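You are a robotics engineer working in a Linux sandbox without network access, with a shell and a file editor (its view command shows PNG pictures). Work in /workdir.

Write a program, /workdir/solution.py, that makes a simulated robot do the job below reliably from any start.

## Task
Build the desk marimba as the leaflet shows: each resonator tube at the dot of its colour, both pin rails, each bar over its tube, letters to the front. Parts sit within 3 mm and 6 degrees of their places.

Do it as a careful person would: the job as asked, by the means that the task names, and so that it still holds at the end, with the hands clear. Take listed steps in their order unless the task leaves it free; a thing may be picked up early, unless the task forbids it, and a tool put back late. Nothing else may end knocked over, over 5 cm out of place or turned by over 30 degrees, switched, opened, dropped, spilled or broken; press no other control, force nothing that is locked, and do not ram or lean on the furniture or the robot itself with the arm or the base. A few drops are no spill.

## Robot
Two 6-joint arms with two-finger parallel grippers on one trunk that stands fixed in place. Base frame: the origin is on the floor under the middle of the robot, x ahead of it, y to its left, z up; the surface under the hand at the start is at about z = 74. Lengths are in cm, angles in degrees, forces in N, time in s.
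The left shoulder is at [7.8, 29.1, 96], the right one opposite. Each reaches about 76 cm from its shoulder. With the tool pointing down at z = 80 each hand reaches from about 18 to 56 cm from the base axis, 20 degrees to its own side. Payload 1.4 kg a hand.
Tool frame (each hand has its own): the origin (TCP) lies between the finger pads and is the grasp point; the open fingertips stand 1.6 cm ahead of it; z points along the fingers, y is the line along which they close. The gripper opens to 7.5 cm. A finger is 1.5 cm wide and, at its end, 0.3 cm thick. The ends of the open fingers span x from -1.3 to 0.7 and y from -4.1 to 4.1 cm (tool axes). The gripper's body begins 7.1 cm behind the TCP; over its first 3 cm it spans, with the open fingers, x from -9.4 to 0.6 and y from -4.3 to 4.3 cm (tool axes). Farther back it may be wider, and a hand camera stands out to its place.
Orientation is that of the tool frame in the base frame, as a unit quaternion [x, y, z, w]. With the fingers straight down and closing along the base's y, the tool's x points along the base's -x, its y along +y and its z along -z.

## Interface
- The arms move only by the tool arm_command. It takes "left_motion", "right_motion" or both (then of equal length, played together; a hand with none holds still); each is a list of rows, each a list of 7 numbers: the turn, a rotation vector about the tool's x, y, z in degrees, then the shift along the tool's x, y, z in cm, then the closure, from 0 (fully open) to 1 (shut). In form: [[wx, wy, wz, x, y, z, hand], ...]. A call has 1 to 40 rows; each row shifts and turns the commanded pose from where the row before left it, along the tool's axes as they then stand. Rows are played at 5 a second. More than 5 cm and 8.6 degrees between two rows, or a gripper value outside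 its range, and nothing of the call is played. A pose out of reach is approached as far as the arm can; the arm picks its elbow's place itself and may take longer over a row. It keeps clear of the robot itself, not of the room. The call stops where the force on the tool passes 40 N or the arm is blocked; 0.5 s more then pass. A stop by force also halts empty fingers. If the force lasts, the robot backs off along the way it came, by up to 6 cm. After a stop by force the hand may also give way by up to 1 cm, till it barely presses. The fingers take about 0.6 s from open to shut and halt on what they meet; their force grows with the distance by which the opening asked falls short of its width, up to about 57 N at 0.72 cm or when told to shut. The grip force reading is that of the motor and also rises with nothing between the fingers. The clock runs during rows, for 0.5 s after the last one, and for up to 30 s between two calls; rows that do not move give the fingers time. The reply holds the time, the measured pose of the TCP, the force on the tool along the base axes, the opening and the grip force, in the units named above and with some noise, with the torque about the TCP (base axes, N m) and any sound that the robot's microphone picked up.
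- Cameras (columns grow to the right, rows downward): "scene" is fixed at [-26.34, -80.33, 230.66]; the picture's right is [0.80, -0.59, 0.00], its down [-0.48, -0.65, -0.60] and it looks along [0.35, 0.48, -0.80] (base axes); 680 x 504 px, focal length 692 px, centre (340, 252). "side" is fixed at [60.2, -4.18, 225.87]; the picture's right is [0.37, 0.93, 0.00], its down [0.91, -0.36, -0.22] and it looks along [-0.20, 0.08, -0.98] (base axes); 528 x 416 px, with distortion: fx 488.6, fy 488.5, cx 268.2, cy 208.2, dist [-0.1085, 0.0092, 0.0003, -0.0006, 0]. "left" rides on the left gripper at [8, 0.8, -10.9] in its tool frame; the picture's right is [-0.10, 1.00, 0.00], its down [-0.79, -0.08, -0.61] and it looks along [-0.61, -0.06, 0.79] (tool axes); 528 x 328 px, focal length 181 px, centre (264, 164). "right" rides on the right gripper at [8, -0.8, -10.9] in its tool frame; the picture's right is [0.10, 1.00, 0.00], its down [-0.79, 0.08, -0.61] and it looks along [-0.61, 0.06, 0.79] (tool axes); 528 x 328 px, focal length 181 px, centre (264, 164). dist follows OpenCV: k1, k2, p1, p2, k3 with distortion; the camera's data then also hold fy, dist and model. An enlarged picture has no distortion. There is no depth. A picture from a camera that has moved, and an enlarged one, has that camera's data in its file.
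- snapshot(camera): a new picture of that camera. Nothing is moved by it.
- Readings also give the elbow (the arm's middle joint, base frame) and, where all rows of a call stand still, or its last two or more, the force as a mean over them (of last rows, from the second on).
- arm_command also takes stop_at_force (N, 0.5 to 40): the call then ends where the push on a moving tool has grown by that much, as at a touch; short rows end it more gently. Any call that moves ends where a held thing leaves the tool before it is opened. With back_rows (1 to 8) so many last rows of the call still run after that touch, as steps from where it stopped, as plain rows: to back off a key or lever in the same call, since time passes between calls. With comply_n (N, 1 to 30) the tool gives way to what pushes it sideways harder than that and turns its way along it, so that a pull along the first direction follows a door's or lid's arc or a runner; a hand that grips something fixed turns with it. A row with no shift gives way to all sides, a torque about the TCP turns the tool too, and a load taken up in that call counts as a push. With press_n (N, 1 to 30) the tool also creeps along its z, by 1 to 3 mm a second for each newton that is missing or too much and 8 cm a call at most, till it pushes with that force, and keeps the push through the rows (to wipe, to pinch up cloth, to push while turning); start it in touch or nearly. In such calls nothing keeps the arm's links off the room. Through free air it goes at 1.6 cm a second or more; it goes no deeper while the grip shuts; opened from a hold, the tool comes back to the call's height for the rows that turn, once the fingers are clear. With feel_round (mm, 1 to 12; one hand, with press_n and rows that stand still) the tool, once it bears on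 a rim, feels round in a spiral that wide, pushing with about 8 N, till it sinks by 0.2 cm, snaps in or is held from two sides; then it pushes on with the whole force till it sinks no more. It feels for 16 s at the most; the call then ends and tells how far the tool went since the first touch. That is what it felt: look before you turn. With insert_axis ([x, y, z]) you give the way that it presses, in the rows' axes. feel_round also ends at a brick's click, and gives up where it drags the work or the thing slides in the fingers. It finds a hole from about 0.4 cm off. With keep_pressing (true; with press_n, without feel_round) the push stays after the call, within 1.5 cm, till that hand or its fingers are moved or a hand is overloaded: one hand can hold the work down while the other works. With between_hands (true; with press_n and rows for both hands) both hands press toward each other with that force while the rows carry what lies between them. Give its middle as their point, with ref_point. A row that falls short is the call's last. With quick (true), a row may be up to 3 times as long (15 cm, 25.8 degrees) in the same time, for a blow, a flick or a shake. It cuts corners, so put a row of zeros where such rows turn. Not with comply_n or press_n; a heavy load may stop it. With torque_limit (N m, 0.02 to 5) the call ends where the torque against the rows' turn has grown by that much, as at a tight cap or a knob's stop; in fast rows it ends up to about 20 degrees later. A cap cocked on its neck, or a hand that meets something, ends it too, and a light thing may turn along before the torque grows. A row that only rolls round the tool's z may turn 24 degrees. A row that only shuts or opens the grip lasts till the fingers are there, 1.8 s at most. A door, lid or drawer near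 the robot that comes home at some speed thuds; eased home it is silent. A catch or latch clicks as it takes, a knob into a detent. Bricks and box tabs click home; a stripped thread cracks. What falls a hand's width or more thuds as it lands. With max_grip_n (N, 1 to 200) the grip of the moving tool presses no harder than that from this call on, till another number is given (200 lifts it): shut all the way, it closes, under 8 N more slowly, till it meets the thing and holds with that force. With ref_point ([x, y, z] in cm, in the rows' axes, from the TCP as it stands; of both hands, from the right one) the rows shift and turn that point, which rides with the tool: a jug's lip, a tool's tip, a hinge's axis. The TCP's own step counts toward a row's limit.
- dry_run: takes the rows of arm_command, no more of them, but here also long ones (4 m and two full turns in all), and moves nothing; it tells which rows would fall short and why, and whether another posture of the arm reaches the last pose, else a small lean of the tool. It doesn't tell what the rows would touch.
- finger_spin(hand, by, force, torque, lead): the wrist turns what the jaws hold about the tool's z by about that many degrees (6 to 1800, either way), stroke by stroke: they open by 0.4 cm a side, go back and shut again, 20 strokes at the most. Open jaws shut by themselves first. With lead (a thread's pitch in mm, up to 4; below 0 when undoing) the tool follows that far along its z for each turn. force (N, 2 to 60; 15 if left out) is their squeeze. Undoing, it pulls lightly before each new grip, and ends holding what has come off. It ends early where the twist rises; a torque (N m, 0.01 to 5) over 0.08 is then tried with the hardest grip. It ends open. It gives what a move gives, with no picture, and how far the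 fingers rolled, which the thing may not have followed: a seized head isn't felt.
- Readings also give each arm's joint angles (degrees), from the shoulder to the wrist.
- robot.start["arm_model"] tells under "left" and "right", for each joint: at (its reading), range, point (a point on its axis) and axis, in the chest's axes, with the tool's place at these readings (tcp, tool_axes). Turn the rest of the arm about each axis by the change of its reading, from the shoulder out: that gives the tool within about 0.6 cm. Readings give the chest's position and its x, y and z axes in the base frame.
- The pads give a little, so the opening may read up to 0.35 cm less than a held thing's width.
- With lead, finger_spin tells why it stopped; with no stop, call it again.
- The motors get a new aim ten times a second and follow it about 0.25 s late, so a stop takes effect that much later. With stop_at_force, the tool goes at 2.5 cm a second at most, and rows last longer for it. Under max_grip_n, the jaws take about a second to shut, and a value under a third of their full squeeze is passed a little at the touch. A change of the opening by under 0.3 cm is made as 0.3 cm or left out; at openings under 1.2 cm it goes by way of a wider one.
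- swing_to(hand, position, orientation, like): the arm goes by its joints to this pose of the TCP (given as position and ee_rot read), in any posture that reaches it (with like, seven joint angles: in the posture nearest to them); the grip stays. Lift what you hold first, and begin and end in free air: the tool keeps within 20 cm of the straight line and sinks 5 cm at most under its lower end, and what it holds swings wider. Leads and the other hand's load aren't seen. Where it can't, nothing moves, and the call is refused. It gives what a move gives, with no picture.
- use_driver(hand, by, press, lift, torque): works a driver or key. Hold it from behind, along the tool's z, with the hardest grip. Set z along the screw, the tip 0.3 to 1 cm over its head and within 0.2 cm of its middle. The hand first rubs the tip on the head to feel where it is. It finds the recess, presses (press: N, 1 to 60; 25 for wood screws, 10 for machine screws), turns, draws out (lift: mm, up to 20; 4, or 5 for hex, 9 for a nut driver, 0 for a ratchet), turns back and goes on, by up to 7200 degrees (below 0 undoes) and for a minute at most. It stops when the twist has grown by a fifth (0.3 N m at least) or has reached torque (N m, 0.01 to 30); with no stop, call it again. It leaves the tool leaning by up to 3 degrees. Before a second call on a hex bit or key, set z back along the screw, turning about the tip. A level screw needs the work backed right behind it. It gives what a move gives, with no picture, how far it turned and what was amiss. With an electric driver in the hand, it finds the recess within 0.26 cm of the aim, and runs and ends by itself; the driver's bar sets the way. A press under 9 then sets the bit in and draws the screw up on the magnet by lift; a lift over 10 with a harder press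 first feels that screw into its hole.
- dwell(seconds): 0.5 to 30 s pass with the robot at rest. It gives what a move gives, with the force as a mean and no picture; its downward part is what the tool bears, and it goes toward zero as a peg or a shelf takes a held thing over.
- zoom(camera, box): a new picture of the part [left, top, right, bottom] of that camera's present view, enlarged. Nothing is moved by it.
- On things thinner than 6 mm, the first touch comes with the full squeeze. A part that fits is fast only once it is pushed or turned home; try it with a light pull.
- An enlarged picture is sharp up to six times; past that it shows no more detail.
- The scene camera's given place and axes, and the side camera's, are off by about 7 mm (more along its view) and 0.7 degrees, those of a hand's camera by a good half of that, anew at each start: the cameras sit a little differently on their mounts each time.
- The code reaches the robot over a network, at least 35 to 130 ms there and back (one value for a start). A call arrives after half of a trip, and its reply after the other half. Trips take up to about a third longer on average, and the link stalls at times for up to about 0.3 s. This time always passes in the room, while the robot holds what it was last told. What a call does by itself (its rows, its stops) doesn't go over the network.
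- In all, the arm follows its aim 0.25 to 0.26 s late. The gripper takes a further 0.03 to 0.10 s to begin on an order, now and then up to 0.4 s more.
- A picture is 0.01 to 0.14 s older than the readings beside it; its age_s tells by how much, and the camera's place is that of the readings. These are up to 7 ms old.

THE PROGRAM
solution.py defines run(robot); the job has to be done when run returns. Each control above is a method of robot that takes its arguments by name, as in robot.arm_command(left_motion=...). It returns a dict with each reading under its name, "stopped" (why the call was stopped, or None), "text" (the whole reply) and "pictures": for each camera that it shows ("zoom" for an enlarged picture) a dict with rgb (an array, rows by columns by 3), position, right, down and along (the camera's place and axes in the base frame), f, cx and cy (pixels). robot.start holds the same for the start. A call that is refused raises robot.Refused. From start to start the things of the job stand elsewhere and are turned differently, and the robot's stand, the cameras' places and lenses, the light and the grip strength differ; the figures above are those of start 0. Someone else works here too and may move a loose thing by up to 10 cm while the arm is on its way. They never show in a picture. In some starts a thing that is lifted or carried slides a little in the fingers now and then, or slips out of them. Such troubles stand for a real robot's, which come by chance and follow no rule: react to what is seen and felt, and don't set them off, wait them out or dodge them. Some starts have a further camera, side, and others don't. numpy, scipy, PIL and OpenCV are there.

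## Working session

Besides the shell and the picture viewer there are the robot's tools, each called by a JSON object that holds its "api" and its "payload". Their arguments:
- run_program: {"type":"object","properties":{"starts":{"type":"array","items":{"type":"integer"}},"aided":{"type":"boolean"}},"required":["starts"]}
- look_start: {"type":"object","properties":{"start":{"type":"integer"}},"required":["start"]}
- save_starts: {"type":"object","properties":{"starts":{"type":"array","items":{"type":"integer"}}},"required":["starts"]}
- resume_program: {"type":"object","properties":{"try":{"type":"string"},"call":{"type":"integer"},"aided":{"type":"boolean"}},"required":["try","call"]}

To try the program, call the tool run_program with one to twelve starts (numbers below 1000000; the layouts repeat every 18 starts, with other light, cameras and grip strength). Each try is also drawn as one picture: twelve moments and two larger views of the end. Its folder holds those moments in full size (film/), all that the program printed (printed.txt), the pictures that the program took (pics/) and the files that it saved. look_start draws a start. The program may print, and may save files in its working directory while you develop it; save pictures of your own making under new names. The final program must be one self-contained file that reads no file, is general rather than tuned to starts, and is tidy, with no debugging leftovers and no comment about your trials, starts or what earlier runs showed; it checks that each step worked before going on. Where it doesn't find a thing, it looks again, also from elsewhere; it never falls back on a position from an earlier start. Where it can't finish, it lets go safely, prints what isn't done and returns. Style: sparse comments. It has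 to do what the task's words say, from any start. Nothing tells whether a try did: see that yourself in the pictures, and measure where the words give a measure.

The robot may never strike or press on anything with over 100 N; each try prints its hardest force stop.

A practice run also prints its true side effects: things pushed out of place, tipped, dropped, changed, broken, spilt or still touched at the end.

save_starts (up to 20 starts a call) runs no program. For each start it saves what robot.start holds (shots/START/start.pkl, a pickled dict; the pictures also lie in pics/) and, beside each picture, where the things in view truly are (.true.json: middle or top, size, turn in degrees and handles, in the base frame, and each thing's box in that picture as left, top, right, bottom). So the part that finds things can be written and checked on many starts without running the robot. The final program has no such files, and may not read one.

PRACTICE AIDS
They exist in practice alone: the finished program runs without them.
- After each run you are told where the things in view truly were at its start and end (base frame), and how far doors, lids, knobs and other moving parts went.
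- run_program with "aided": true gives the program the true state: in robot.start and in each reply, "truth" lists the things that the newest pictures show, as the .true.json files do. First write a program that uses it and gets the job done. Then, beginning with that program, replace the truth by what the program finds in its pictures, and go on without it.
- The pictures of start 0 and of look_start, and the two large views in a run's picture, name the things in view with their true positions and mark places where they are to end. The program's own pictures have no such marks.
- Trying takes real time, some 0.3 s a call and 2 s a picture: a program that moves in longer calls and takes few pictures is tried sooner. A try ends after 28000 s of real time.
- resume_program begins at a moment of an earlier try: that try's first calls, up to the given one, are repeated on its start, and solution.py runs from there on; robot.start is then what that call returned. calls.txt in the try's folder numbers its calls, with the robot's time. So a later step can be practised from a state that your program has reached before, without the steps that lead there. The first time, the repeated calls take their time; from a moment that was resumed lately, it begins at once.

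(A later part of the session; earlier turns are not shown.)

```bash
cd /workdir; cat src/e_arm.py src/f_desk.py
```

```text
# ---------------------------------------------------------------- driving an arm

# Parts of a hand camera's field: left, top, right, bottom.
WHOLE, MIDDLE, FINGERTIPS = (0, 0, 1, 1), (0.17, 0, 0.83, 0.66), (0.32, 0.28, 0.68, 0.64)
HALVES = (0, 0, 0.6, 0.6), (0.4, 0, 1, 0.6)


class Setback(Exception):
    """A step did not work out."""


class Arm:
    """One arm and its camera. Poses are true ones: the readings' tilt and height errors are learnt."""

    def __init__(self, robot, hand):
        self.robot, self.hand = robot, hand
        self.note(robot.start)
        picture = robot.start["pictures"].get(hand) or self.picture(WHOLE)
        self.size = picture["rgb"].shape[1::-1]
        axes = Rotation.from_matrix(np.transpose([picture[k] for k in ("right", "down", "along")]))
        self.mount = inverse(self.reading) @ rigid(axes.as_matrix(), picture["position"])
        self.white = np.percentile(picture["rgb"], 85, axis=(0, 1))
        self.home = rigid(pointing(0), (26, 38 * SIDE[hand], 98))
        self.opening, self.held, self.grip = FULL_GAP, None, None
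        self.postures, self.errors, self.weights = np.zeros((0, 6)), np.zeros((0, 3)), np.zeros((0, 3))

    def note(self, reply):
        rot = Rotation.from_quat(reply[f"{self.hand}_ee_rot"]).as_matrix()
        self.reading = rigid(rot, reply[f"{self.hand}_position"])
        self.gap = reply[f"{self.hand}_finger_gap"]
        self.force = np.array(reply[f"{self.hand}_ft_force"])

    def kinship(self, postures):
        return 1 + np.exp(-0.5 * (norm(postures[..., None, :] - self.postures) / 70) ** 2)

    def corrected(self, poses, sign=1):
        """True poses for readings or, with sign -1, the readings that give true poses."""
        q = joint_angles(self.hand, poses)
        error = sign * self.kinship(q) @ self.weights
        tilt = Rotation.from_rotvec(q[..., :1] * UP, degrees=True).apply(error * (1, 1, 0))
        poses = poses.copy()
        poses[..., :3, :3] = Rotation.from_rotvec(tilt, degrees=True).as_matrix() @ poses[..., :3, :3]
        poses[..., 2, 3] += error[..., 2]
        return poses

    def learn(self, change):
        """Takes in that the hand is truly tilted about x and y, and higher, by so much more."""
        q = joint_angles(self.hand, self.reading)
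        error = self.kinship(q) @ self.weights + turn(0, 0, -q[0]) @ change
        apart = norm(self.postures - q) > 8
        self.postures, self.errors = np.vstack([self.postures[apart], q]), np.vstack([self.errors[apart], error])
        noise = np.diag(np.r_[np.full(apart.sum(), 0.02), 1e-5])
        self.weights = np.linalg.solve(self.kinship(self.postures) + noise, self.errors)

    @property
    def pose(self):
        return self.corrected(self.reading)

    def play(self, steps, rest=1, **options):
        closure = 1 - self.opening / FULL_GAP
        steps = np.diff(np.cumsum([np.zeros(6), *steps, *np.zeros((rest, 6))], 0).round(2), axis=0)
        rows = [[*step, float(closure)] for step in steps.round(2).tolist()]
        for first in range(0, len(rows), 40):
            reply = self.robot.arm_command(**{f"{self.hand}_motion": rows[first:first + 40]}, **options)
            self.note(reply)
            if self.held:
                self.held.pose = self.pose @ self.grip
                if self.gap < 0.6 * self.held.width:
                    part, self.held = self.held, None
                    raise Setback(f"the {part.name} slipped out")
            if reply["stopped"]:
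                raise Setback(f"the {self.hand} arm was stopped: {reply['stopped']}")

    def follow(self, poses, pace=3.2):
        steps, last = [], self.reading
        for pose in poses:
            start, aim = last, self.corrected(pose, -1)
            whole = inverse(start) @ aim
            count = 1 + int(max(norm(whole[:3, 3]), norm(turn_of(whole)) / 2.5) / pace)
            for i in range(count):
                reached = blend(start, aim, (i + 1) / count)
                step, last = inverse(last) @ reached, reached
                steps.append([*turn_of(step), *step[:3, 3]])
        self.play(steps)

    def settle(self, target, points, within, rounds=3):
        """Comes down to the target, always the same way so that friction acts alike, till the points are there."""
        start = run_up(self.hand, target)
        for _ in range(rounds):
            self.follow([start, start, target], 0.7)
            off = apply(self.pose, points) - apply(target, points)
            if norm(off * (1, 1, 0.4)).max() < within:
                break

    @property
    def outside(self):
        """Points on the hand and on what it holds, in the tool frame."""
        points = gripper(max(self.gap, self.opening))
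        return np.vstack([points, apply(self.grip, self.held.shell)]) if self.held else points

    def over(self, pose, height, room=None):
        """A pose so much higher, within reach and, the higher the more, clear of the robot's base plate."""
        room = min(0.45 * height, 2.2) if room is None else room
        points = apply(raised(pose, height), self.outside)
        out = next((x for x in np.arange(0, 8, 0.25) if plate_room(points + (x, 0, 0)).min() >= room), 8)
        return within_reach(self.hand, shifted(pose, (out, 0, height)), min(2 * room - 2, 2))

    def travel(self, target, level):
        """Goes up until all is above the level, then across, to as near over the target as the arm gets."""
        up, down = (max(0, level - apply(pose, self.outside)[:, 2].min()) for pose in (self.pose, target))
        rise = [self.over(self.pose, height) for height in (*np.arange(3, up, 3), up)]
        end = self.over(target, down, 2.2)
        self.follow(rise[:-1] + crossing(self.hand, rise[-1], end))
        log("travel", self.hand, show(end), "off", self.pose[:3, 3] - end[:3, 3], joint_angles(self.hand, self.reading).round())  #dbg
        if norm(self.pose[:3, 3] - end[:3, 3]) > 1:
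            self.follow([end])
        if norm(self.pose[:3, 3] - end[:3, 3]) > 4:
            raise Setback(f"the {self.hand} arm fell short")

    def open_to(self, gap):
        self.opening, self.held = min(gap, FULL_GAP), None
        self.play([], rest=3)

    def shut(self):
        self.opening = 0.0
        self.play([], rest=6, max_grip_n=40)

    def picture(self, crop):
        if crop == WHOLE:
            return self.robot.snapshot(camera=self.hand)["pictures"][self.hand]
        corners = [round(share * side) for share, side in zip(crop, 2 * self.size)]
        return self.robot.zoom(camera=self.hand, box=corners)["pictures"]["zoom"]

    def look(self, *crops):
        """Views of the given parts of the camera's field."""
        tool = self.pose
        pad = grid((-0.15, 0.15), (-0.1, 0.1), (0.2,))
        hidden = [(finger(side, self.gap)[:, None] + pad).reshape(-1, 3) for side in (-1, 1)]
        hidden = [apply(tool, points) for points in hidden + [grid((-9.4, 1.5), (-4.8, 4.8), (-6.5, -12))]]
        return [View(self.picture(crop), tool @ self.mount, self.white, hidden) for crop in crops]

    def calibrate(self):
        """Finds the camera's white from the table and its place on the hand from the fingertips."""
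        whites, brightest = [], 0
        for tilt in (30, 15, -12, 0):
            self.travel(rigid(pointing(0, tilt), self.home[:3, 3] + (tilt / 4, 0, 0)), TABLE + 18)
            view = self.look(WHOLE)[0]
            pixels = view.project(grid(np.arange(26, 52.0), SIDE[self.hand] * np.arange(10, 44.0), [TABLE]))
            colours = view.rgb[view.cells(pixels[view.sees(pixels)])] * self.white
            whites.append(np.median(colours[colours.sum(1) >= np.percentile(colours.sum(1), 60)], 0))
            close = self.picture(FINGERTIPS)
            brightest = np.maximum(brightest, cv2.GaussianBlur(close["rgb"], (0, 0), 1))
        self.white = np.median(whites, 0)
        view = View({**close, "rgb": brightest}, self.mount, self.white)
        cv2.imwrite(f"tips_{self.hand}.png", brightest[..., ::-1])  #dbg
        light = view.rgb.max(2)
        _, labels = cv2.connectedComponents((light < 0.55 * np.percentile(light, 75)).astype(np.uint8))
        lhs, rhs = np.zeros((3, 3)), np.zeros(3)
        for side, roots in zip((-1, 1), np.array_split(labels[-1], 2)):
            cells = np.argwhere(labels == np.bincount(roots[roots > 0], minlength=1).argmax())
            top = cells[cells[:, 0] < cells[:, 0].min() + 7]
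            ray = unit(view.rays(np.array([[top[:, 1].mean() + 0.5, top[:, 0].min()]]))[0])
            across = np.eye(3) - np.outer(ray, ray)
            lhs, rhs = lhs + across, rhs + across @ (0.5, side * (self.gap / 2 + 0.12), 1.5)
        place = np.linalg.lstsq(lhs, rhs, rcond=None)[0]
        log("mount", self.hand, self.gap, place - self.mount[:3, 3], self.white)  #dbg
        if norm(place - self.mount[:3, 3]) < 1.5:
            self.mount[:3, 3] = place


# ---------------------------------------------------------------- what is where

RESTING = [0, 1, 5]
FAIR, GOOD = 0.62, 0.74
ROBOT = [box(BLACK, 0, 0, *2 * BASE_PLATE[1, :2], *BASE_PLATE[:, 2])], np.eye(4)


def clearance(solid, points):
    """Distance of points from a solid and from the space under it."""
    flat = np.abs(points[..., :2] - (solid.x, solid.y))
    side = norm(flat) - solid.half[0] if solid.round else norm(np.maximum(flat - solid.half, 0))
    return np.hypot(np.maximum(side, 0), np.maximum(points[..., 2] - solid.high, 0))


def off_table(pose):
    """Tilt about x and y, and height over the table."""
    return np.r_[np.degrees(np.cross(UP, pose[:3, 2]))[:2], pose[2, 3] - TABLE]


def level_error(fits, pivot, doubt):
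    """Tilt about the pivot and height by which things that stand on the table seem to be off it."""
    error = np.zeros(3)
    for slack in (30, 10, 3, 1, 1):
        lhs, rhs = np.diag(1 / np.square(doubt)), np.zeros(3)
        for found in fits:
            if lean(found.pose) < 15:
                x, y, _ = np.radians(found.pose[:3, 3] - pivot)
                rows = np.array([(1, 0, 0), (0, 1, 0), (y, -x, 1)])
                weight = np.linalg.inv(found.spread[np.ix_(RESTING, RESTING)] + np.diag((0.1, 0.1, 0.006)))
                off = off_table(found.pose) - rows @ error
                weight /= (1 + off @ weight @ off / (12 * slack ** 2)) ** 2
                lhs, rhs = lhs + rows.T @ weight @ rows, rhs + rows.T @ weight @ off_table(found.pose)
        error = np.linalg.solve(lhs, rhs)
    return error


def grounded(pose, spread):
    """The likeliest pose flat on the table, unless the thing plainly lies otherwise."""
    off, doubt = off_table(pose), spread[np.ix_(RESTING, RESTING)]
    if lean(pose) > 20 or off @ np.linalg.solve(doubt + np.diag((2, 2, 0.05)), off) > 14:
        return pose
    change = -spread[:, RESTING] @ np.linalg.solve(doubt + np.diag((0.02, 0.02, 0.001)), off)
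    return planar(*(pose[:2, 3] + change[3:5]), TABLE, heading(pose[:3, 0]) + change[2])


class Desk:
    """The map of the kit, kept up from the hands' pictures."""

    def __init__(self):
        self.frame = Frame()
        self.tubes, self.rails, self.bars = [*map(Tube, range(8))], [Rail(1), Rail(-1)], [*map(Bar, range(8))]
        self.parts = self.tubes + self.rails + self.bars
        self.area = None

    def known(self, but=None):
        return [b for b in [self.frame, *self.parts] if b.pose is not None and b is not but]

    @property
    def ceiling(self):
        return TABLE + BOARD_TOP + PIN_TOP + (2 if any(rail.seated for rail in self.rails) else 1)

    def carried_by(self, body):
        return [part for part in self.parts if part.seated and body is self.frame]

    def move(self, body, pose):
        body.pose = pose
        for part in self.carried_by(body):
            part.pose = pose @ part.seat

    def near_seat(self, part):
        return norm((self.frame.pose @ part.seat - part.pose)[:2, 3]) < 3

    def room(self, points, but=None):
        """Free distance round points, up to 4 cm."""
        room = np.minimum(plate_room(points), 4)
        for body in self.known(but):
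            shell = apply(body.pose, body.shell)
            low, high = shell.min(0) - 4, shell.max(0) + 4
            near = (points[..., 0] > low[0]) & (points[..., 1] > low[1]) & (points < high).all(-1)
            local = apply(inverse(body.pose), points[near])
            if lean(body.pose) < 20:
                apart = np.min([clearance(s, local) for s in body.solids if s.high - s.low > 0.1], 0)
            else:
                apart = norm(local - np.clip(local, body.low, body.high))
            room[near] = np.minimum(room[near], apart)
        return room

    def refit(self, views, body, pose, loose, search):
        carried = self.carried_by(body)
        bodies = [(body.solids, np.eye(4), 0)]
        bodies += [(part.solids, part.seat, 0 if part in self.rails else 0.1) for part in carried]
        others = [(other.solids, other.pose) for other in self.known(body) if other not in carried]
        found = fit(views, bodies, pose, loose, [*others, ROBOT], search)
        note_fit(views, body, [b[:2] for b in bodies], others, found)  #dbg
        return found

    def examine(self, views, body, guess, loose, search):
        """The body's fit near the guess, or None if it is not there."""
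        found = self.refit(views, body, guess, loose, search)
        doubtful = body in self.rails or body is self.frame and not (found.quality > GOOD and found.hues > 0)
        # Pins and holes fit just as well a station farther on; only the ends and the colours tell.
        for step in (-PITCH, PITCH) if doubtful and found.quality > 0.3 else ():
            for _ in STATIONS:
                other = self.refit(views, body, found.pose @ planar(step, 0, 0), loose, 0.4)
                if other.score < found.score + 6 + 0.01 * found.count:
                    break
                found = other
        if body in self.rails:
            twins = [rail for rail in self.known(body) if rail in self.rails]
            if any(norm(apply(inverse(found.pose), twin.pose[:3, 3])[::2]) < 1.2 for twin in twins):
                return None
        return found if found.quality > FAIR and found.count >= body.least_edges and found.hues >= 0 else None

    def track(self, views, body):
        """The body's fit near where it was."""
        fits = []
        for yaw, search in ((0, 1.4), (5, 1.4), (-5, 1.4), (0, 2.8)):
            guess = turned(body.pose, turn(0, 0, yaw), views[0].pose[:3, 3])
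            fits += filter(None, [self.examine(views, body, guess, (4, 4, 5, 1.5, 1.5, 1), search)])
            if fits and fits[-1].quality > GOOD:
                break
        return max(fits, key=lambda found: found.quality, default=None)

    def detect(self, views, body, fallen=False):
        """The body's best fit anywhere in view; a fallen one may lie on its side or on the frame."""
        def on_desk(points):
            near = True if fallen or body.pose is None else norm(points - body.centre) < 15 + norm(body.high)
            return near & (points[:, 0] > 10) & (points[:, 0] < 75) & (norm(points - views[0].pose[:3, 3]) < 62)

        rests = [np.eye(4)] + (body.tumbles if fallen else [])
        heights = (0, PLATE_TOP + 0.5, BOARD_TOP + PIN_TOP - 1) if fallen else (0,)
        keys = (0, 3, 5, 7, WOOD) if body is self.frame else (body.key,)
        guesses = [pose for rest, height, key in itertools.product(rests, heights, keys)
                   for pose in candidates(views[0], body.solids, raised(rest, TABLE + height), key, on_desk, 3)]
        for bar in [part for part in self.carried_by(body) if isinstance(part, Bar)][::3]:
            guesses += [pose @ inverse(bar.seat) for pose in candidates(
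                views[0], bar.solids, planar(0, 0, TABLE + bar.seat[2, 3]), bar.key, on_desk, 1)]
        loose = (15, 15, 15, 2, 2, 2) if fallen else (4, 4, 5, 2, 2, 1.5)
        fits = [self.examine(views, body, guess, loose, 0.9) for guess in guesses]
        fits = [found for found in fits if found and found.score > 0.7 * body.least_edges and (found.hues or body in self.rails)
                and np.trace(found.spread[3:5, 3:5]) < 1 and found.pose[2, 3] > TABLE - 3]
        return max(fits, key=lambda found: found.quality * found.count ** 0.15, default=None)

    def sits(self, views, part):
        """Whether the part is in its seat, in views that the frame was just fitted to; None if it is hidden."""
        seat = self.frame.pose @ part.seat
        found = self.refit(views, part, seat, (1, 1, 0.3, 0.05, 0.05, 0.3), 0.5)
        marks = part.feet + part.solids[0].high * UP
        off = apply(found.pose, marks) - apply(seat, marks)
        log("  sits", part.name, "%.2f/%d" % (found.quality, found.count), found.hues, *off)  #dbg
        if 0 < found.count < part.least_edges:
            return None
        return bool(found.quality > 0.55 and norm(off).max() < 0.3)

    def observe(self, arm, views, wanted=(), fallen=False):
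        """Updates the wanted bodies and those near the hand, levels the arm by them, returns those seen."""
        tcp = arm.pose[:3, 3]
        near = {}
        for body in self.known(arm.held):
            shell = apply(body.pose, body.shell)
            if not body.seated and views[0].sees(views[0].project(shell)).mean() > 0.3:
                near[body] = norm(shell - tcp).min()
        reach = 20 + 0.6 * (tcp[2] - TABLE)
        bodies = [*wanted, *(body for body in sorted(near, key=near.get)[:6] if near[body] < reach)]
        bodies += [rail for rail in self.rails if rail in near and set(wanted) & set(self.rails)]
        fits = {}
        for body in sorted(dict.fromkeys(bodies), key=lambda body: body.pose is None):
            found = body.pose is not None and self.track(views, body) or self.detect(views, body)
            if not found and fallen and body in wanted and body is not self.frame:
                found = self.detect(views, body, fallen)
            if found:
                fits[body] = found
                self.move(body, found.pose)
            else:  #dbg
                log("   missed", body.name)  #dbg
        error = level_error(fits.values(), tcp, (1.5, 1.5, 0.5) if len(arm.postures) > 2 else (4, 4, 1))
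        mend = raised(turned(np.eye(4), turn(-error[0], -error[1], 0), tcp), -error[2])
        if fits:
            arm.learn(-error)
        for view in views:
            view.pose = arm.pose @ arm.mount
        if arm.held:
            arm.held.pose = arm.pose @ arm.grip
        log("  observe", arm.hand, "level", error, *(f"| {b.name} {f.quality:.2f}/{f.count} {off_table(mend @ f.pose)}" for b, f in fits.items()))  #dbg
        for body, found in fits.items():
            self.move(body, grounded(mend @ found.pose, found.spread))
        return list(fits)
```

```bash
cd /workdir; cat src/g_plan.py src/h_job.py
```

```text
# ---------------------------------------------------------------- choosing grasps

PAD = np.array([0.0, 0.0, 1.1])
EXTRA_STOP = 5.0


def grasps_of(part):
    """Tool poses on the part, and how awkward each is."""
    poses, costs = [], []
    for hold, yaw, tilt, roll in itertools.product(part.holds, part.yaws, part.tilts, part.rolls):
        rot = pointing(yaw, tilt, roll)
        poses.append(rigid(rot, hold - rot @ PAD))
        costs.append(((tilt - 8) / 25) ** 2 + (norm(hold[:2]) / 3.3) ** 2 + abs(roll) / 2)
    return np.array(poses), np.array(costs)


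def spun(part, poses):
    """Every pose, in each of the turns that leave the part alike."""
    return np.asarray(poses)[:, None] @ np.array([planar(0, 0, 0, spin) for spin in part.spins])


def elbow_room(desk, part, tools, gap):
    """The hand's least clearance in each pose, as a multiple of how far off it may be there."""
    local = gripper(gap)
    points = (tools[:, :3, :3] @ local.T).transpose(0, 2, 1) + tools[:, None, :3, 3]
    room = np.minimum(desk.room(points, part), 3 * (points[..., 2] - TABLE))
    room = np.minimum(room, desk.area[:, 1].max() + 9 - points[..., 1])
    return (room / (0.1 + 0.06 * norm(local - PAD))).min(1)


def strain(desk, arm, part, tools, rise):
    """How hard it is for the arm to come down to each tool pose from rise above it; inf if it can't."""
    shape, tools = tools.shape[:-2], tools.reshape(-1, 4, 4)
    cost = np.full(len(tools), np.inf)
    index = np.flatnonzero(reach_margin(arm.hand, tools) > -10)
    for chunk in np.array_split(index, 1 + len(index) // 1500) if len(index) else ():
        low = tools[chunk]
        margin = np.minimum(reach_margin(arm.hand, low), reach_margin(arm.hand, planar(0, 0, rise) @ low) + 2)
        chunk, low, margin = chunk[margin > 0], low[margin > 0], margin[margin > 0]
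        room = elbow_room(desk, part, tools[chunk], part.width + 0.2)
        cost[chunk] = (6 * np.maximum(1 - margin / 15, 0) ** 2 + 7 * np.maximum(1 - room / 3, 0) ** 2
                       + np.where(room > 0.3, 0, np.where(room > 0, 15, np.inf))
                       + (norm(joint_angles(arm.hand, low)[:, 4:]) / 130) ** 2)
    return cost.reshape(shape)


def stops_for(desk, part):
    """Free places among the kit where the part can be put down to be taken anew, and their costs."""
    low, high = desk.area.min(0), desk.area.max(0)
    spots = [p for p in grid(np.arange(22, high[0], 3.5), np.arange(low[1], high[1], 6), [TABLE])
             if cv2.pointPolygonTest(desk.area, tuple(p[:2]), True) > 1]
    poses = np.array([planar(*spot, yaw) for spot in spots for yaw in range(0, max(part.sweep, 1), 30)])
    base = part.shell[part.shell[:, 2] == 0]
    points = (poses[:, :3, :3] @ base.T).transpose(0, 2, 1) + poses[:, None, :3, 3]
    room = np.min([desk.room(points, part), (high + 3 - points[..., :2]).min(-1), points[..., 0] - BASE_PLATE[1, 0]], (0, 2))
    cost = 4 * (1 - room / 4) ** 2 + norm(poses[:, :2, 3] - (desk.frame.pose[:2, 3] - (18, 0))) / 25
    free = np.flatnonzero((room > 0.9) & (poses[:, 0, 3] < desk.frame.pose[0, 3]))
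    best = free[np.argsort(cost[free])[:60 if len(part.spins) > 1 else 160]]
    return poses[best], cost[best] + EXTRA_STOP


class Route:
    """The cheapest way of a part to its seat, by either hand and with up to two stops on the table."""

    def __init__(self, desk, arms, part):
        self.desk, self.arms, self.part = desk, arms, part
        self.grasps, self.awkward = grasps_of(part)
        self.to_seat = self.strains([raised(desk.frame.pose @ part.seat, 0.4)], part.entry + 2)[:, 0].min(1) + self.awkward

    def strains(self, poses, rise):
        """By arm, pose, spin and grasp."""
        tools = spun(self.part, poses)[:, :, None] @ self.grasps
        return np.array([strain(self.desk, arm, self.part, tools, rise) for arm in self.arms])

    @cached_property
    def stops(self):
        """The stops, the cost from each on, and by arm and grasp the cost by way of the best stop."""
        poses, cost = stops_for(self.desk, self.part)
        if not len(poses):
            return poses, cost, np.full_like(self.to_seat, np.inf)
        there, rest = self.strains(poses, 3).min(2), self.to_seat
        for _ in range(2):
            onward = cost + (there + (self.awkward + rest)[:, None]).min((0, 2))
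            by_stop = (there + onward[:, None]).min(1)
            rest = np.minimum(self.to_seat, by_stop)
        return poses, onward, by_stop

    def first_grasp(self, failed):
        """The arm, the part's pose in the spin that suits it, and the grasp; failed ones are shunned."""
        poses = spun(self.part, [self.part.pose])[0]
        here = self.strains([self.part.pose], 3)[:, 0] + self.awkward
        for arm, tool in failed:
            unlike = norm((poses[:, None] @ self.grasps - tool) @ np.r_[CAMERA_BLOCK, 1])
            here[self.arms.index(arm)] += 4 * np.exp(-(unlike / 4) ** 2)
        total = here + self.to_seat[:, None]
        if total.min() > here.min() + self.to_seat.min() + EXTRA_STOP:
            total = np.minimum(total, here + self.stops[2][:, None])
        if not np.isfinite(total.min()):
            raise Setback(f"no way to take the {self.part.name} to its place")
        arm, spin, grasp = np.unravel_index(total.argmin(), total.shape)
        log("plan", self.part.name, HANDS[arm], show(poses[spin] @ self.grasps[grasp]), "total %.1f here %.1f seat %.1f" % (total.min(), here[arm, spin, grasp], self.to_seat[arm, grasp]))  #dbg
        return self.arms[arm], poses[spin], self.grasps[grasp]

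    def destination(self, arm, may_seat):
        """Where the arm best takes the part as it now holds it, if anywhere, and whether that is the seat."""
        part, grasp = self.part, inverse(arm.grip)
        seats = spun(part, [self.desk.frame.pose @ part.seat])[0]
        like = norm((self.grasps - grasp) @ np.r_[CAMERA_BLOCK, 1]) + norm((self.grasps - grasp)[:, :3, 3])
        direct = strain(self.desk, arm, part, planar(0, 0, 0.6) @ seats @ grasp, part.entry + 1)
        direct += self.awkward[like.argmin()] - 2 if may_seat else np.inf
        log("destination direct %.1f best %.1f" % (direct.min(), self.to_seat.min()))  #dbg
        if direct.min() > self.to_seat.min() + EXTRA_STOP and len(self.stops[0]):
            stops = spun(part, self.stops[0])
            cost = strain(self.desk, arm, part, stops @ grasp, 3) + np.minimum(self.stops[1], 99)[:, None]
            if cost.min() < direct.min():
                return stops[np.unravel_index(cost.argmin(), cost.shape)], False
        return (seats[direct.argmin()], True) if np.isfinite(direct.min()) else (None, False)


# ---------------------------------------------------------------- the job

# Places to look from, for the left hand: x, y, z, yaw and tilt.
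LOOKOUTS = [(26, 38, 98, 0, 0), (26, 12, 98, 0, 0), (41, 37, 97, 0, 8), (30, 22, 94, -80, 10),
            (24, 36, 95, 0, -12), (40, 14, 97, -20, 12), (36, 30, 96, 50, 10), (48, 30, 94, -15, 15)]


def close_ups(part):
    return HALVES if isinstance(part, Rail) else [MIDDLE]


class Job:
    def __init__(self, robot):
        self.desk = Desk()
        self.arms = [Arm(robot, hand) for hand in HANDS]
        self.mishaps = (Setback, robot.Refused, np.linalg.LinAlgError)
        self.tried, self.source = set(), None

    def park(self, arm):
        if norm(arm.pose[:3, 3] - arm.home[:3, 3]) > 3:
            arm.travel(arm.home, self.desk.ceiling)

    def go_over(self, arm, target):
        for other in self.arms:
            if other is not arm:
                self.park(other)
        arm.travel(target, self.desk.ceiling)

    def search(self, wanted, fallen=False, least=0):
        """Looks from one place after another until all the wanted bodies are seen; returns the others."""
        places = [(arm, rigid(pointing(SIDE[arm.hand] * yaw, tilt), (x, SIDE[arm.hand] * y, z)))
                  for x, y, z, yaw, tilt in LOOKOUTS for arm in self.arms if not arm.held]
        if wanted[0].pose is not None:
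            places.sort(key=lambda place: norm(apply(place[1], (-6, 0, 20))[:2] - wanted[0].centre[:2]))
        for count, (arm, place) in enumerate(places):
            if not wanted and count >= least:
                break
            try:
                self.go_over(arm, place)
            except Setback as setback:
                print(f"While looking round: {setback}")
                self.park(arm)
            if arm.opening < FULL_GAP:
                arm.open_to(FULL_GAP)
            seen = self.desk.observe(arm, arm.look(WHOLE, *HALVES), wanted, fallen)
            wanted = [body for body in wanted if body not in seen]
        return wanted

    def survey(self):
        desk = self.desk
        for arm in self.arms:
            arm.calibrate()
        if desk.frame in self.search([desk.frame, *desk.parts], least=6):
            raise Setback("the frame was not found")
        corners = np.vstack([apply(body.pose, body.shell) for body in desk.known()])
        desk.area = cv2.convexHull(corners[:, :2].astype(np.float32))[:, 0]
        log_map(self)  #dbg

    def sees(self, arm, body, crop=WHOLE):
        """Looks for the body from where the hand is, and once more in more detail if need be."""
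        return any(body in self.desk.observe(arm, arm.look(*crops), [body]) for crops in ([crop], [WHOLE, MIDDLE]))

    def opening_for(self, part, tool):
        """The widest opening that leaves the fingers as much room outside as inside."""
        for extra in (2.4, 1.8, 1.3, 0.9, 0.6):
            if self.desk.room(apply(tool, gripper(part.width + extra)), part).min() > 0.4 * extra:
                return part.width + extra
        return part.width + 0.35

    def pick(self, arm, part, grasp):
        """Takes the part; returns False if it lies so differently that the grasp must be chosen anew."""
        desk, planned = self.desk, part.pose @ grasp
        self.go_over(arm, raised(planned, 7))
        for crop, height in ((WHOLE, 4.0), (WHOLE, 1.8), (MIDDLE, 1.5), (MIDDLE, 1.5)):
            if not self.sees(arm, part, crop):
                raise Setback(f"the {part.name} is not where it was")
            poses = spun(part, [part.pose])[0]
            part.pose = poses[np.argmax((poses @ grasp)[:, :3, 1] @ planned[:3, 1])]
            target = part.pose @ grasp
            change, off = inverse(planned) @ target, (target - arm.pose)[:3, 3]
            log("  pick", height, "off", off, turn_of(inverse(arm.pose) @ target), "change", change[:3, 3], turn_of(change))  #dbg
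            if (norm(change[:3, 3]) > 3.5 or norm(turn_of(change)) > 12
                    or not np.isfinite(strain(desk, arm, part, target, 1.5))):
                return False
            if norm(off[:2]) < 0.3 and -off[2] < 2.4:
                break
            arm.opening = max(self.opening_for(part, target), part.width + 0.8)
            arm.follow([arm.over(target, h) for h in np.linspace(-off[2], height, 2 + int(-off[2] / 4))], 2.5)
        arm.follow([target], 1)
        if abs(arm.pose[2, 3] - target[2, 3]) > 0.1:
            arm.follow([target], 1)
        log("  at", (target - arm.pose)[:3, 3], arm.force)  #dbg
        if norm((target - arm.pose)[:3, 3]) > 0.7:
            raise Setback(f"the fingers did not get round the {part.name}")
        arm.shut()
        log("  gap", arm.gap, arm.force)  #dbg
        if not -0.8 < arm.gap - part.width < 0.6:
            raise Setback(f"the fingers missed the {part.name}")
        arm.held, arm.grip, self.source = part, inverse(arm.pose) @ part.pose, part.pose
        arm.grip[1, 3] = inverse(grasp)[1, 3]
        self.lift(arm)
        return True

    def lift(self, arm):
        """Draws the held part out from under the robot's plate if need be, lifts it and sees how it is held."""
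        part, start = arm.held, arm.pose
        top = arm.over(start, 3)
        arm.follow([raised(top, -2.8), top] if top[0, 3] > start[0, 3] + 0.2 else [top], 1.5)
        for search in (0.6, 1.2):
            if self.check_grip(arm, arm.look(*close_ups(part)), (6, 3, 2, 0.15, 0.4, 0.4), search):
                return
        raise Setback(f"the {part.name} is not held as it should be")

    def check_grip(self, arm, views, loose, search):
        part = arm.held
        found = self.desk.refit(views, part, arm.pose @ arm.grip, loose, search)
        d = inverse(arm.pose @ arm.grip) @ found.pose  #dbg
        log("   grip %.2f/%d" % (found.quality, found.count), turn_of(d), d[:3, 3])  #dbg
        if found.quality > 0.5:
            part.pose, arm.grip = found.pose, inverse(arm.pose) @ found.pose
        return found.quality > 0.5

    def release(self, arm):
        part = arm.held
        arm.open_to(self.opening_for(part, arm.pose))
        arm.follow([raised(arm.pose, 2), arm.over(arm.pose, 5)], 1.5)

    def put_down(self, arm, stop):
        part = arm.held
        self.go_over(arm, stop @ inverse(arm.grip))
        for height in (2.0, 0.0):
            views = arm.look(WHOLE)
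            self.desk.observe(arm, views)
            self.check_grip(arm, views, (6, 2, 2, 0.1, 0.5, 0.5), 0.8)
            target = stop @ inverse(arm.grip)
            over = within_reach(arm.hand, raised(target, (arm.pose - target)[2, 3]))
            arm.follow([over, raised(target, height)], 0.8 + height)
        log("  put", show(part.pose), arm.force)  #dbg
        self.release(arm)
        self.desk.observe(arm, arm.look(WHOLE), [part])

    def offsets(self, arm, seat):
        """Looks; returns how far each foot of the held part is from its seat, in the frame's axes."""
        desk, part = self.desk, arm.held
        views = arm.look(*close_ups(part))
        if not (self.check_grip(arm, views, (2, 0.5, 0.5, 0.04, 0.2, 0.2), 0.4)
                or self.check_grip(arm, views, (12, 2, 2, 0.1, 1, 1), 1.4)):
            raise Setback(f"the {part.name} has shifted in the fingers")
        found = desk.refit(views, desk.frame, desk.frame.pose, (1, 1, 1, 0.3, 0.3, 0.3), 0.5)
        if found.quality < GOOD:
            found = desk.track(views, desk.frame) or desk.detect(views, desk.frame)
        if not found:
            raise Setback("the frame is out of sight")
        desk.move(desk.frame, found.pose)
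        off = apply(inverse(found.pose) @ part.pose, part.feet) - apply(seat, part.feet)
        log("  offsets %.2f/%d" % (found.quality, found.count), *(off - part.entry * UP), turn_of(inverse(seat) @ inverse(found.pose) @ part.pose), arm.force)  #dbg
        return off

    def insert(self, arm, goal):
        """Lowers the held part into its seat by sight; where it meets something, it lifts and aims anew."""
        desk, part = self.desk, arm.held
        seat = inverse(desk.frame.pose) @ goal
        self.go_over(arm, raised(goal, part.entry + 3) @ inverse(arm.grip))
        if not self.sees(arm, desk.frame):
            raise Setback("the frame is not where it was")

        nudges = [np.zeros(2), np.zeros(2), *ring(0, 0, 0, 1.3 * part.play, 4)[[0, 2, 1, 3], :2]]
        aim, height, waits, free = part.entry + 1.3, np.inf, 0, arm.force[2]
        for _ in range(50):
            target = desk.frame.pose @ shifted(seat, (*nudges[0], aim)) @ inverse(arm.grip)
            if reach_margin(arm.hand, target) < -2:
                raise Setback(f"the place of the {part.name} is out of reach")
            if aim > part.entry:
                arm.settle(target, apply(arm.grip, part.feet), 0.8 * part.play if aim < part.entry + 0.5 else 0.5)
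            else:
                arm.follow([target], 0.7)
            off = self.offsets(arm, seat)
            last, height, push = height, off[:, 2].max(), arm.force[2] - free
            blocked = aim < part.entry and (push > 9 or height > aim + 0.45 and (push > 4 or height > last - 0.3))
            if height < (min(1.6, part.entry - 0.8) if blocked else 0.35):
                return self.release(arm)
            if blocked:
                log("  BLOCKED")  #dbg
                arm.follow([within_reach(arm.hand, raised(arm.pose, 1.0 + height - aim), -2)], 1.2)
                aim, waits = height + 0.35 if height < part.entry - 1 else part.entry + 0.3, 0
                if len(nudges) == 1:
                    break
                nudges.pop(0)
            elif aim > part.entry and waits < 4 and (height > part.entry + 0.7
                                                     or norm(off[:, :2] - nudges[0]).max() > part.play):
                aim, waits = part.entry + 0.3, waits + 1
            else:
                aim = max(0.1, height - (1.0 if height > part.entry - 0.6 else 1.6))
        raise Setback(f"the {part.name} does not go in")

    def inspect(self, arm, parts, *crops):
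        """Sees which of the parts sit in their places."""
        views = arm.look(*crops)
        found = self.desk.track(views, self.desk.frame) or self.desk.detect(views, self.desk.frame)
        if found:
            self.desk.move(self.desk.frame, found.pose)
            for part in parts:
                sits = self.desk.sits(views, part)
                part.seated = part.seated if sits is None else sits
            self.desk.move(self.desk.frame, grounded(found.pose, found.spread))

    def review(self, parts):
        """Inspects the parts from in front of the whole frame."""
        frame = self.desk.frame.pose
        arm = self.arms[int(frame[1, 3] < 0)]
        yaw = wrap(2 * heading(frame[:3, 1])) / 2
        self.go_over(arm, rigid(pointing(yaw, 16), frame[:3, 3] + turn(0, 0, yaw) @ (-7, 0, 25)))
        arm.open_to(FULL_GAP)
        self.inspect(arm, parts, WHOLE, *HALVES)

    def withdraw(self, arm):
        """Ends a failed step with the hand empty and clear."""
        for attempt in range(4):
            try:
                if arm.held and attempt < 3:
                    arm.travel(arm.pose, self.desk.ceiling)
                    stop = None if attempt else Route(self.desk, self.arms, arm.held).destination(arm, False)[0]
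                    self.put_down(arm, self.source if stop is None else stop)
                elif arm.opening == 0:
                    arm.open_to(arm.gap + 0.8)
                return arm.travel(arm.pose, self.desk.ceiling)
            except self.mishaps as mishap:
                print(f"While letting go: {mishap}")

    def fit_part(self, part):
        failed, lost = [], part.pose is None or part in self.tried
        self.tried.add(part)
        for _ in range(12):
            arm = None
            try:
                if lost and part.pose is not None and self.desk.near_seat(part):
                    self.review([part])
                if part.seated or len(failed) > 4 or lost and self.search([part], fallen=True):
                    return
                lost = False
                route = Route(self.desk, self.arms, part)
                arm, part.pose, grasp = route.first_grasp(failed)
                tool = part.pose @ grasp
                if not self.pick(arm, part, grasp):
                    continue
                goal, final = route.destination(arm, True)
                if final:
                    self.insert(arm, goal)
                    self.inspect(arm, [part], *close_ups(part))
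                    lost = not part.seated
                elif goal is None:
                    raise Setback("it cannot be taken anywhere as it is held")
                else:
                    self.put_down(arm, goal)
            except self.mishaps as mishap:
                print(f"{part.name}: {mishap}")
                lost = True
                if not arm:
                    return
                failed.append((arm, tool))
                self.withdraw(arm)

    def build(self):
        self.survey()
        desk = self.desk
        rails = sorted(desk.rails, key=lambda rail: -(desk.frame.pose @ rail.seat)[0, 3])
        if all(rail.pose is not None for rail in rails):
            rails[0].pose, rails[1].pose = sorted((rail.pose for rail in rails), key=lambda pose: -pose[0, 3])
        for step in (desk.tubes, rails, desk.bars):
            if step[0].name.split()[1] not in KINDS: continue  #dbg
            for _ in range(3):
                for part in step:
                    if not part.seated:
                        log("=====", part.name)  #dbg
                        self.fit_part(part)
                        log("=====", part.name, "seated" if part.seated else "FAILED")  #dbg
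                self.review([part for part in step if part.seated])
                if all(part.seated for part in step):
                    break
            else:
                raise Setback("a step of the leaflet could not be finished")

    def finish(self):
        for arm in sorted(self.arms, key=lambda arm: not arm.held):
            try:
                if arm.opening == 0:
                    self.withdraw(arm)
                self.park(arm)
            except Exception as error:
                print(f"The {arm.hand} hand is not parked: {error}")


def run(robot):
    job = Job(robot)
    try:
        job.build()
    except Exception as error:
        print(f"Stopped: {error}")
        log(traceback.format_exc())  #dbg
    job.finish()
    undone = [part.name for part in job.desk.parts if not part.seated]
    print("Not in place: " + ", ".join(undone) if undone else "The marimba is built.")
```

```bash
cd /workdir; cat dev/build.py; cat dev/debug.py; cat dev/lg; python3 dev/build.py; python3 -c "import ast;ast.parse(open('solution.py').read())"; df -h /workdir | tail -1; du -sh runs
```

```text
import glob,sys,re
src=''.join(open(f).read().rstrip('\n')+'\n\n\n' for f in sorted(glob.glob('/workdir/src/*.py'))).rstrip('\n')+'\n'
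if 'final' in sys.argv:
    src=''.join(l for l in src.splitlines(True) if not l.rstrip().endswith('#dbg'))
else:
    src+=open('/workdir/dev/debug.py').read()+'KINDS=%r\n'%([a for a in sys.argv[1:] if not a.endswith('.py')] or ['tube','rail','bar'],)
    for a in sys.argv[1:]:
        if a.endswith('.py'): src+=open(a).read()
open('/workdir/solution.py','w').write(src); compile(src,'s','exec'); print(src.count('\n'),'lines')


# ================= development only
import pickle, time, traceback, builtins
np.set_printoptions(precision=2, suppress=True, linewidth=250)
_T0 = time.time(); _LOG = None; _REC = None; FITS = []
def log(*a):
    if _LOG: builtins.print("%4d %4.0fs" % (len(_REC.rec), time.time() - _T0), *a, file=_LOG, flush=True)
def print(*a):
    log("!!", *a); builtins.print(*a)
def show(p):
    R = p[:3, :3] @ DOWNWARD if p[2, 2] < -.3 else p[:3, :3]
    y, r, t = Rotation.from_matrix(R).as_euler("ZXY", degrees=True)
    return "(%.1f %.1f %.1f y%.0f t%.0f r%.0f)" % (*p[:3, 3], y, -t, r)
def log_map(job):
    log("map", *(f"{b.name} {show(b.pose)};" for b in job.desk.known()))
def note_fit(views, body, bodies, others, found):
    FITS.append(dict(call=len(_REC.rec), name=body.name, views=[(v.number, v.pose, v.white, v.hidden) for v in views],
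                     bodies=[(_KEY(s), p) for s, p in bodies], others=[(_KEY(s), p) for s, p in others], pose=found.pose, q=found.quality, n=found.count))
def _KEY(s): return (len(s), int(s[0].material), int(s[1].material))
_view_init = View.__init__
def _vi(self, picture, pose, white, hidden=()):
    _view_init(self, picture, pose, white, hidden); self.number = picture.get("number"); self.white = white
    self.hidden = [cv2.convexHull(np.clip(self.project(c), -1e4, 1e4).astype(np.int32)) for c in hidden]
View.__init__ = _vi
class Recorder:
    def __init__(s, robot):
        s.r = robot; s.start = robot.start; s.Refused = robot.Refused; s.rec = []; s.npic = 0
    def __getattr__(s, name):
        def f(**k):
            r = getattr(s.r, name)(**k)
            keep = {a: b for a, b in r.items() if a != "pictures"}; keep["pictures"] = {}
            for c, p in (r.get("pictures") or {}).items():
                p["number"] = s.npic; s.npic += 1; keep["pictures"][c] = {a: b for a, b in p.items() if a != "rgb"}
            s.rec.append((name, k, keep))
            for line in r["text"].splitlines():
                if any(w in line.lower() for w in ("sound", "heard", "thud", "short", "stop")): log("TEXT", line[:250])
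            return r
        return f
_run = run
def run(robot):
    global _LOG, _REC
    _LOG = open("log.txt", "w"); _REC = Recorder(robot)
    try:
        _run(_REC)
    except Exception:
        print(traceback.format_exc()[-700:])
    finally:
        pickle.dump((robot.start, _REC.rec), open("rec.pkl", "wb")); pickle.dump(FITS, open("fits.pkl", "wb"))
        log("cpu", time.process_time())
#!/bin/bash
# lg RUN_START from to [width] [pattern]
n=$(printf %03d ${1%_*}); awk -v a=$2 -v b=$3 '$1>=a && $1<=b' /workdir/runs/${n}_start${1#*_}/log.txt | grep -E "${5:-.}" | sed -E 's/^ *([0-9]+) +[0-9]+s +/\1 /; s/ +/ /g; s/\[ /[/g; s/ \]/]/g; s/([[ -])0\./\1./g' | cut -c1-${4:-150}
1482 lines
/dev/vda        252G  2.8G   79G   4% /
927M	runs
```

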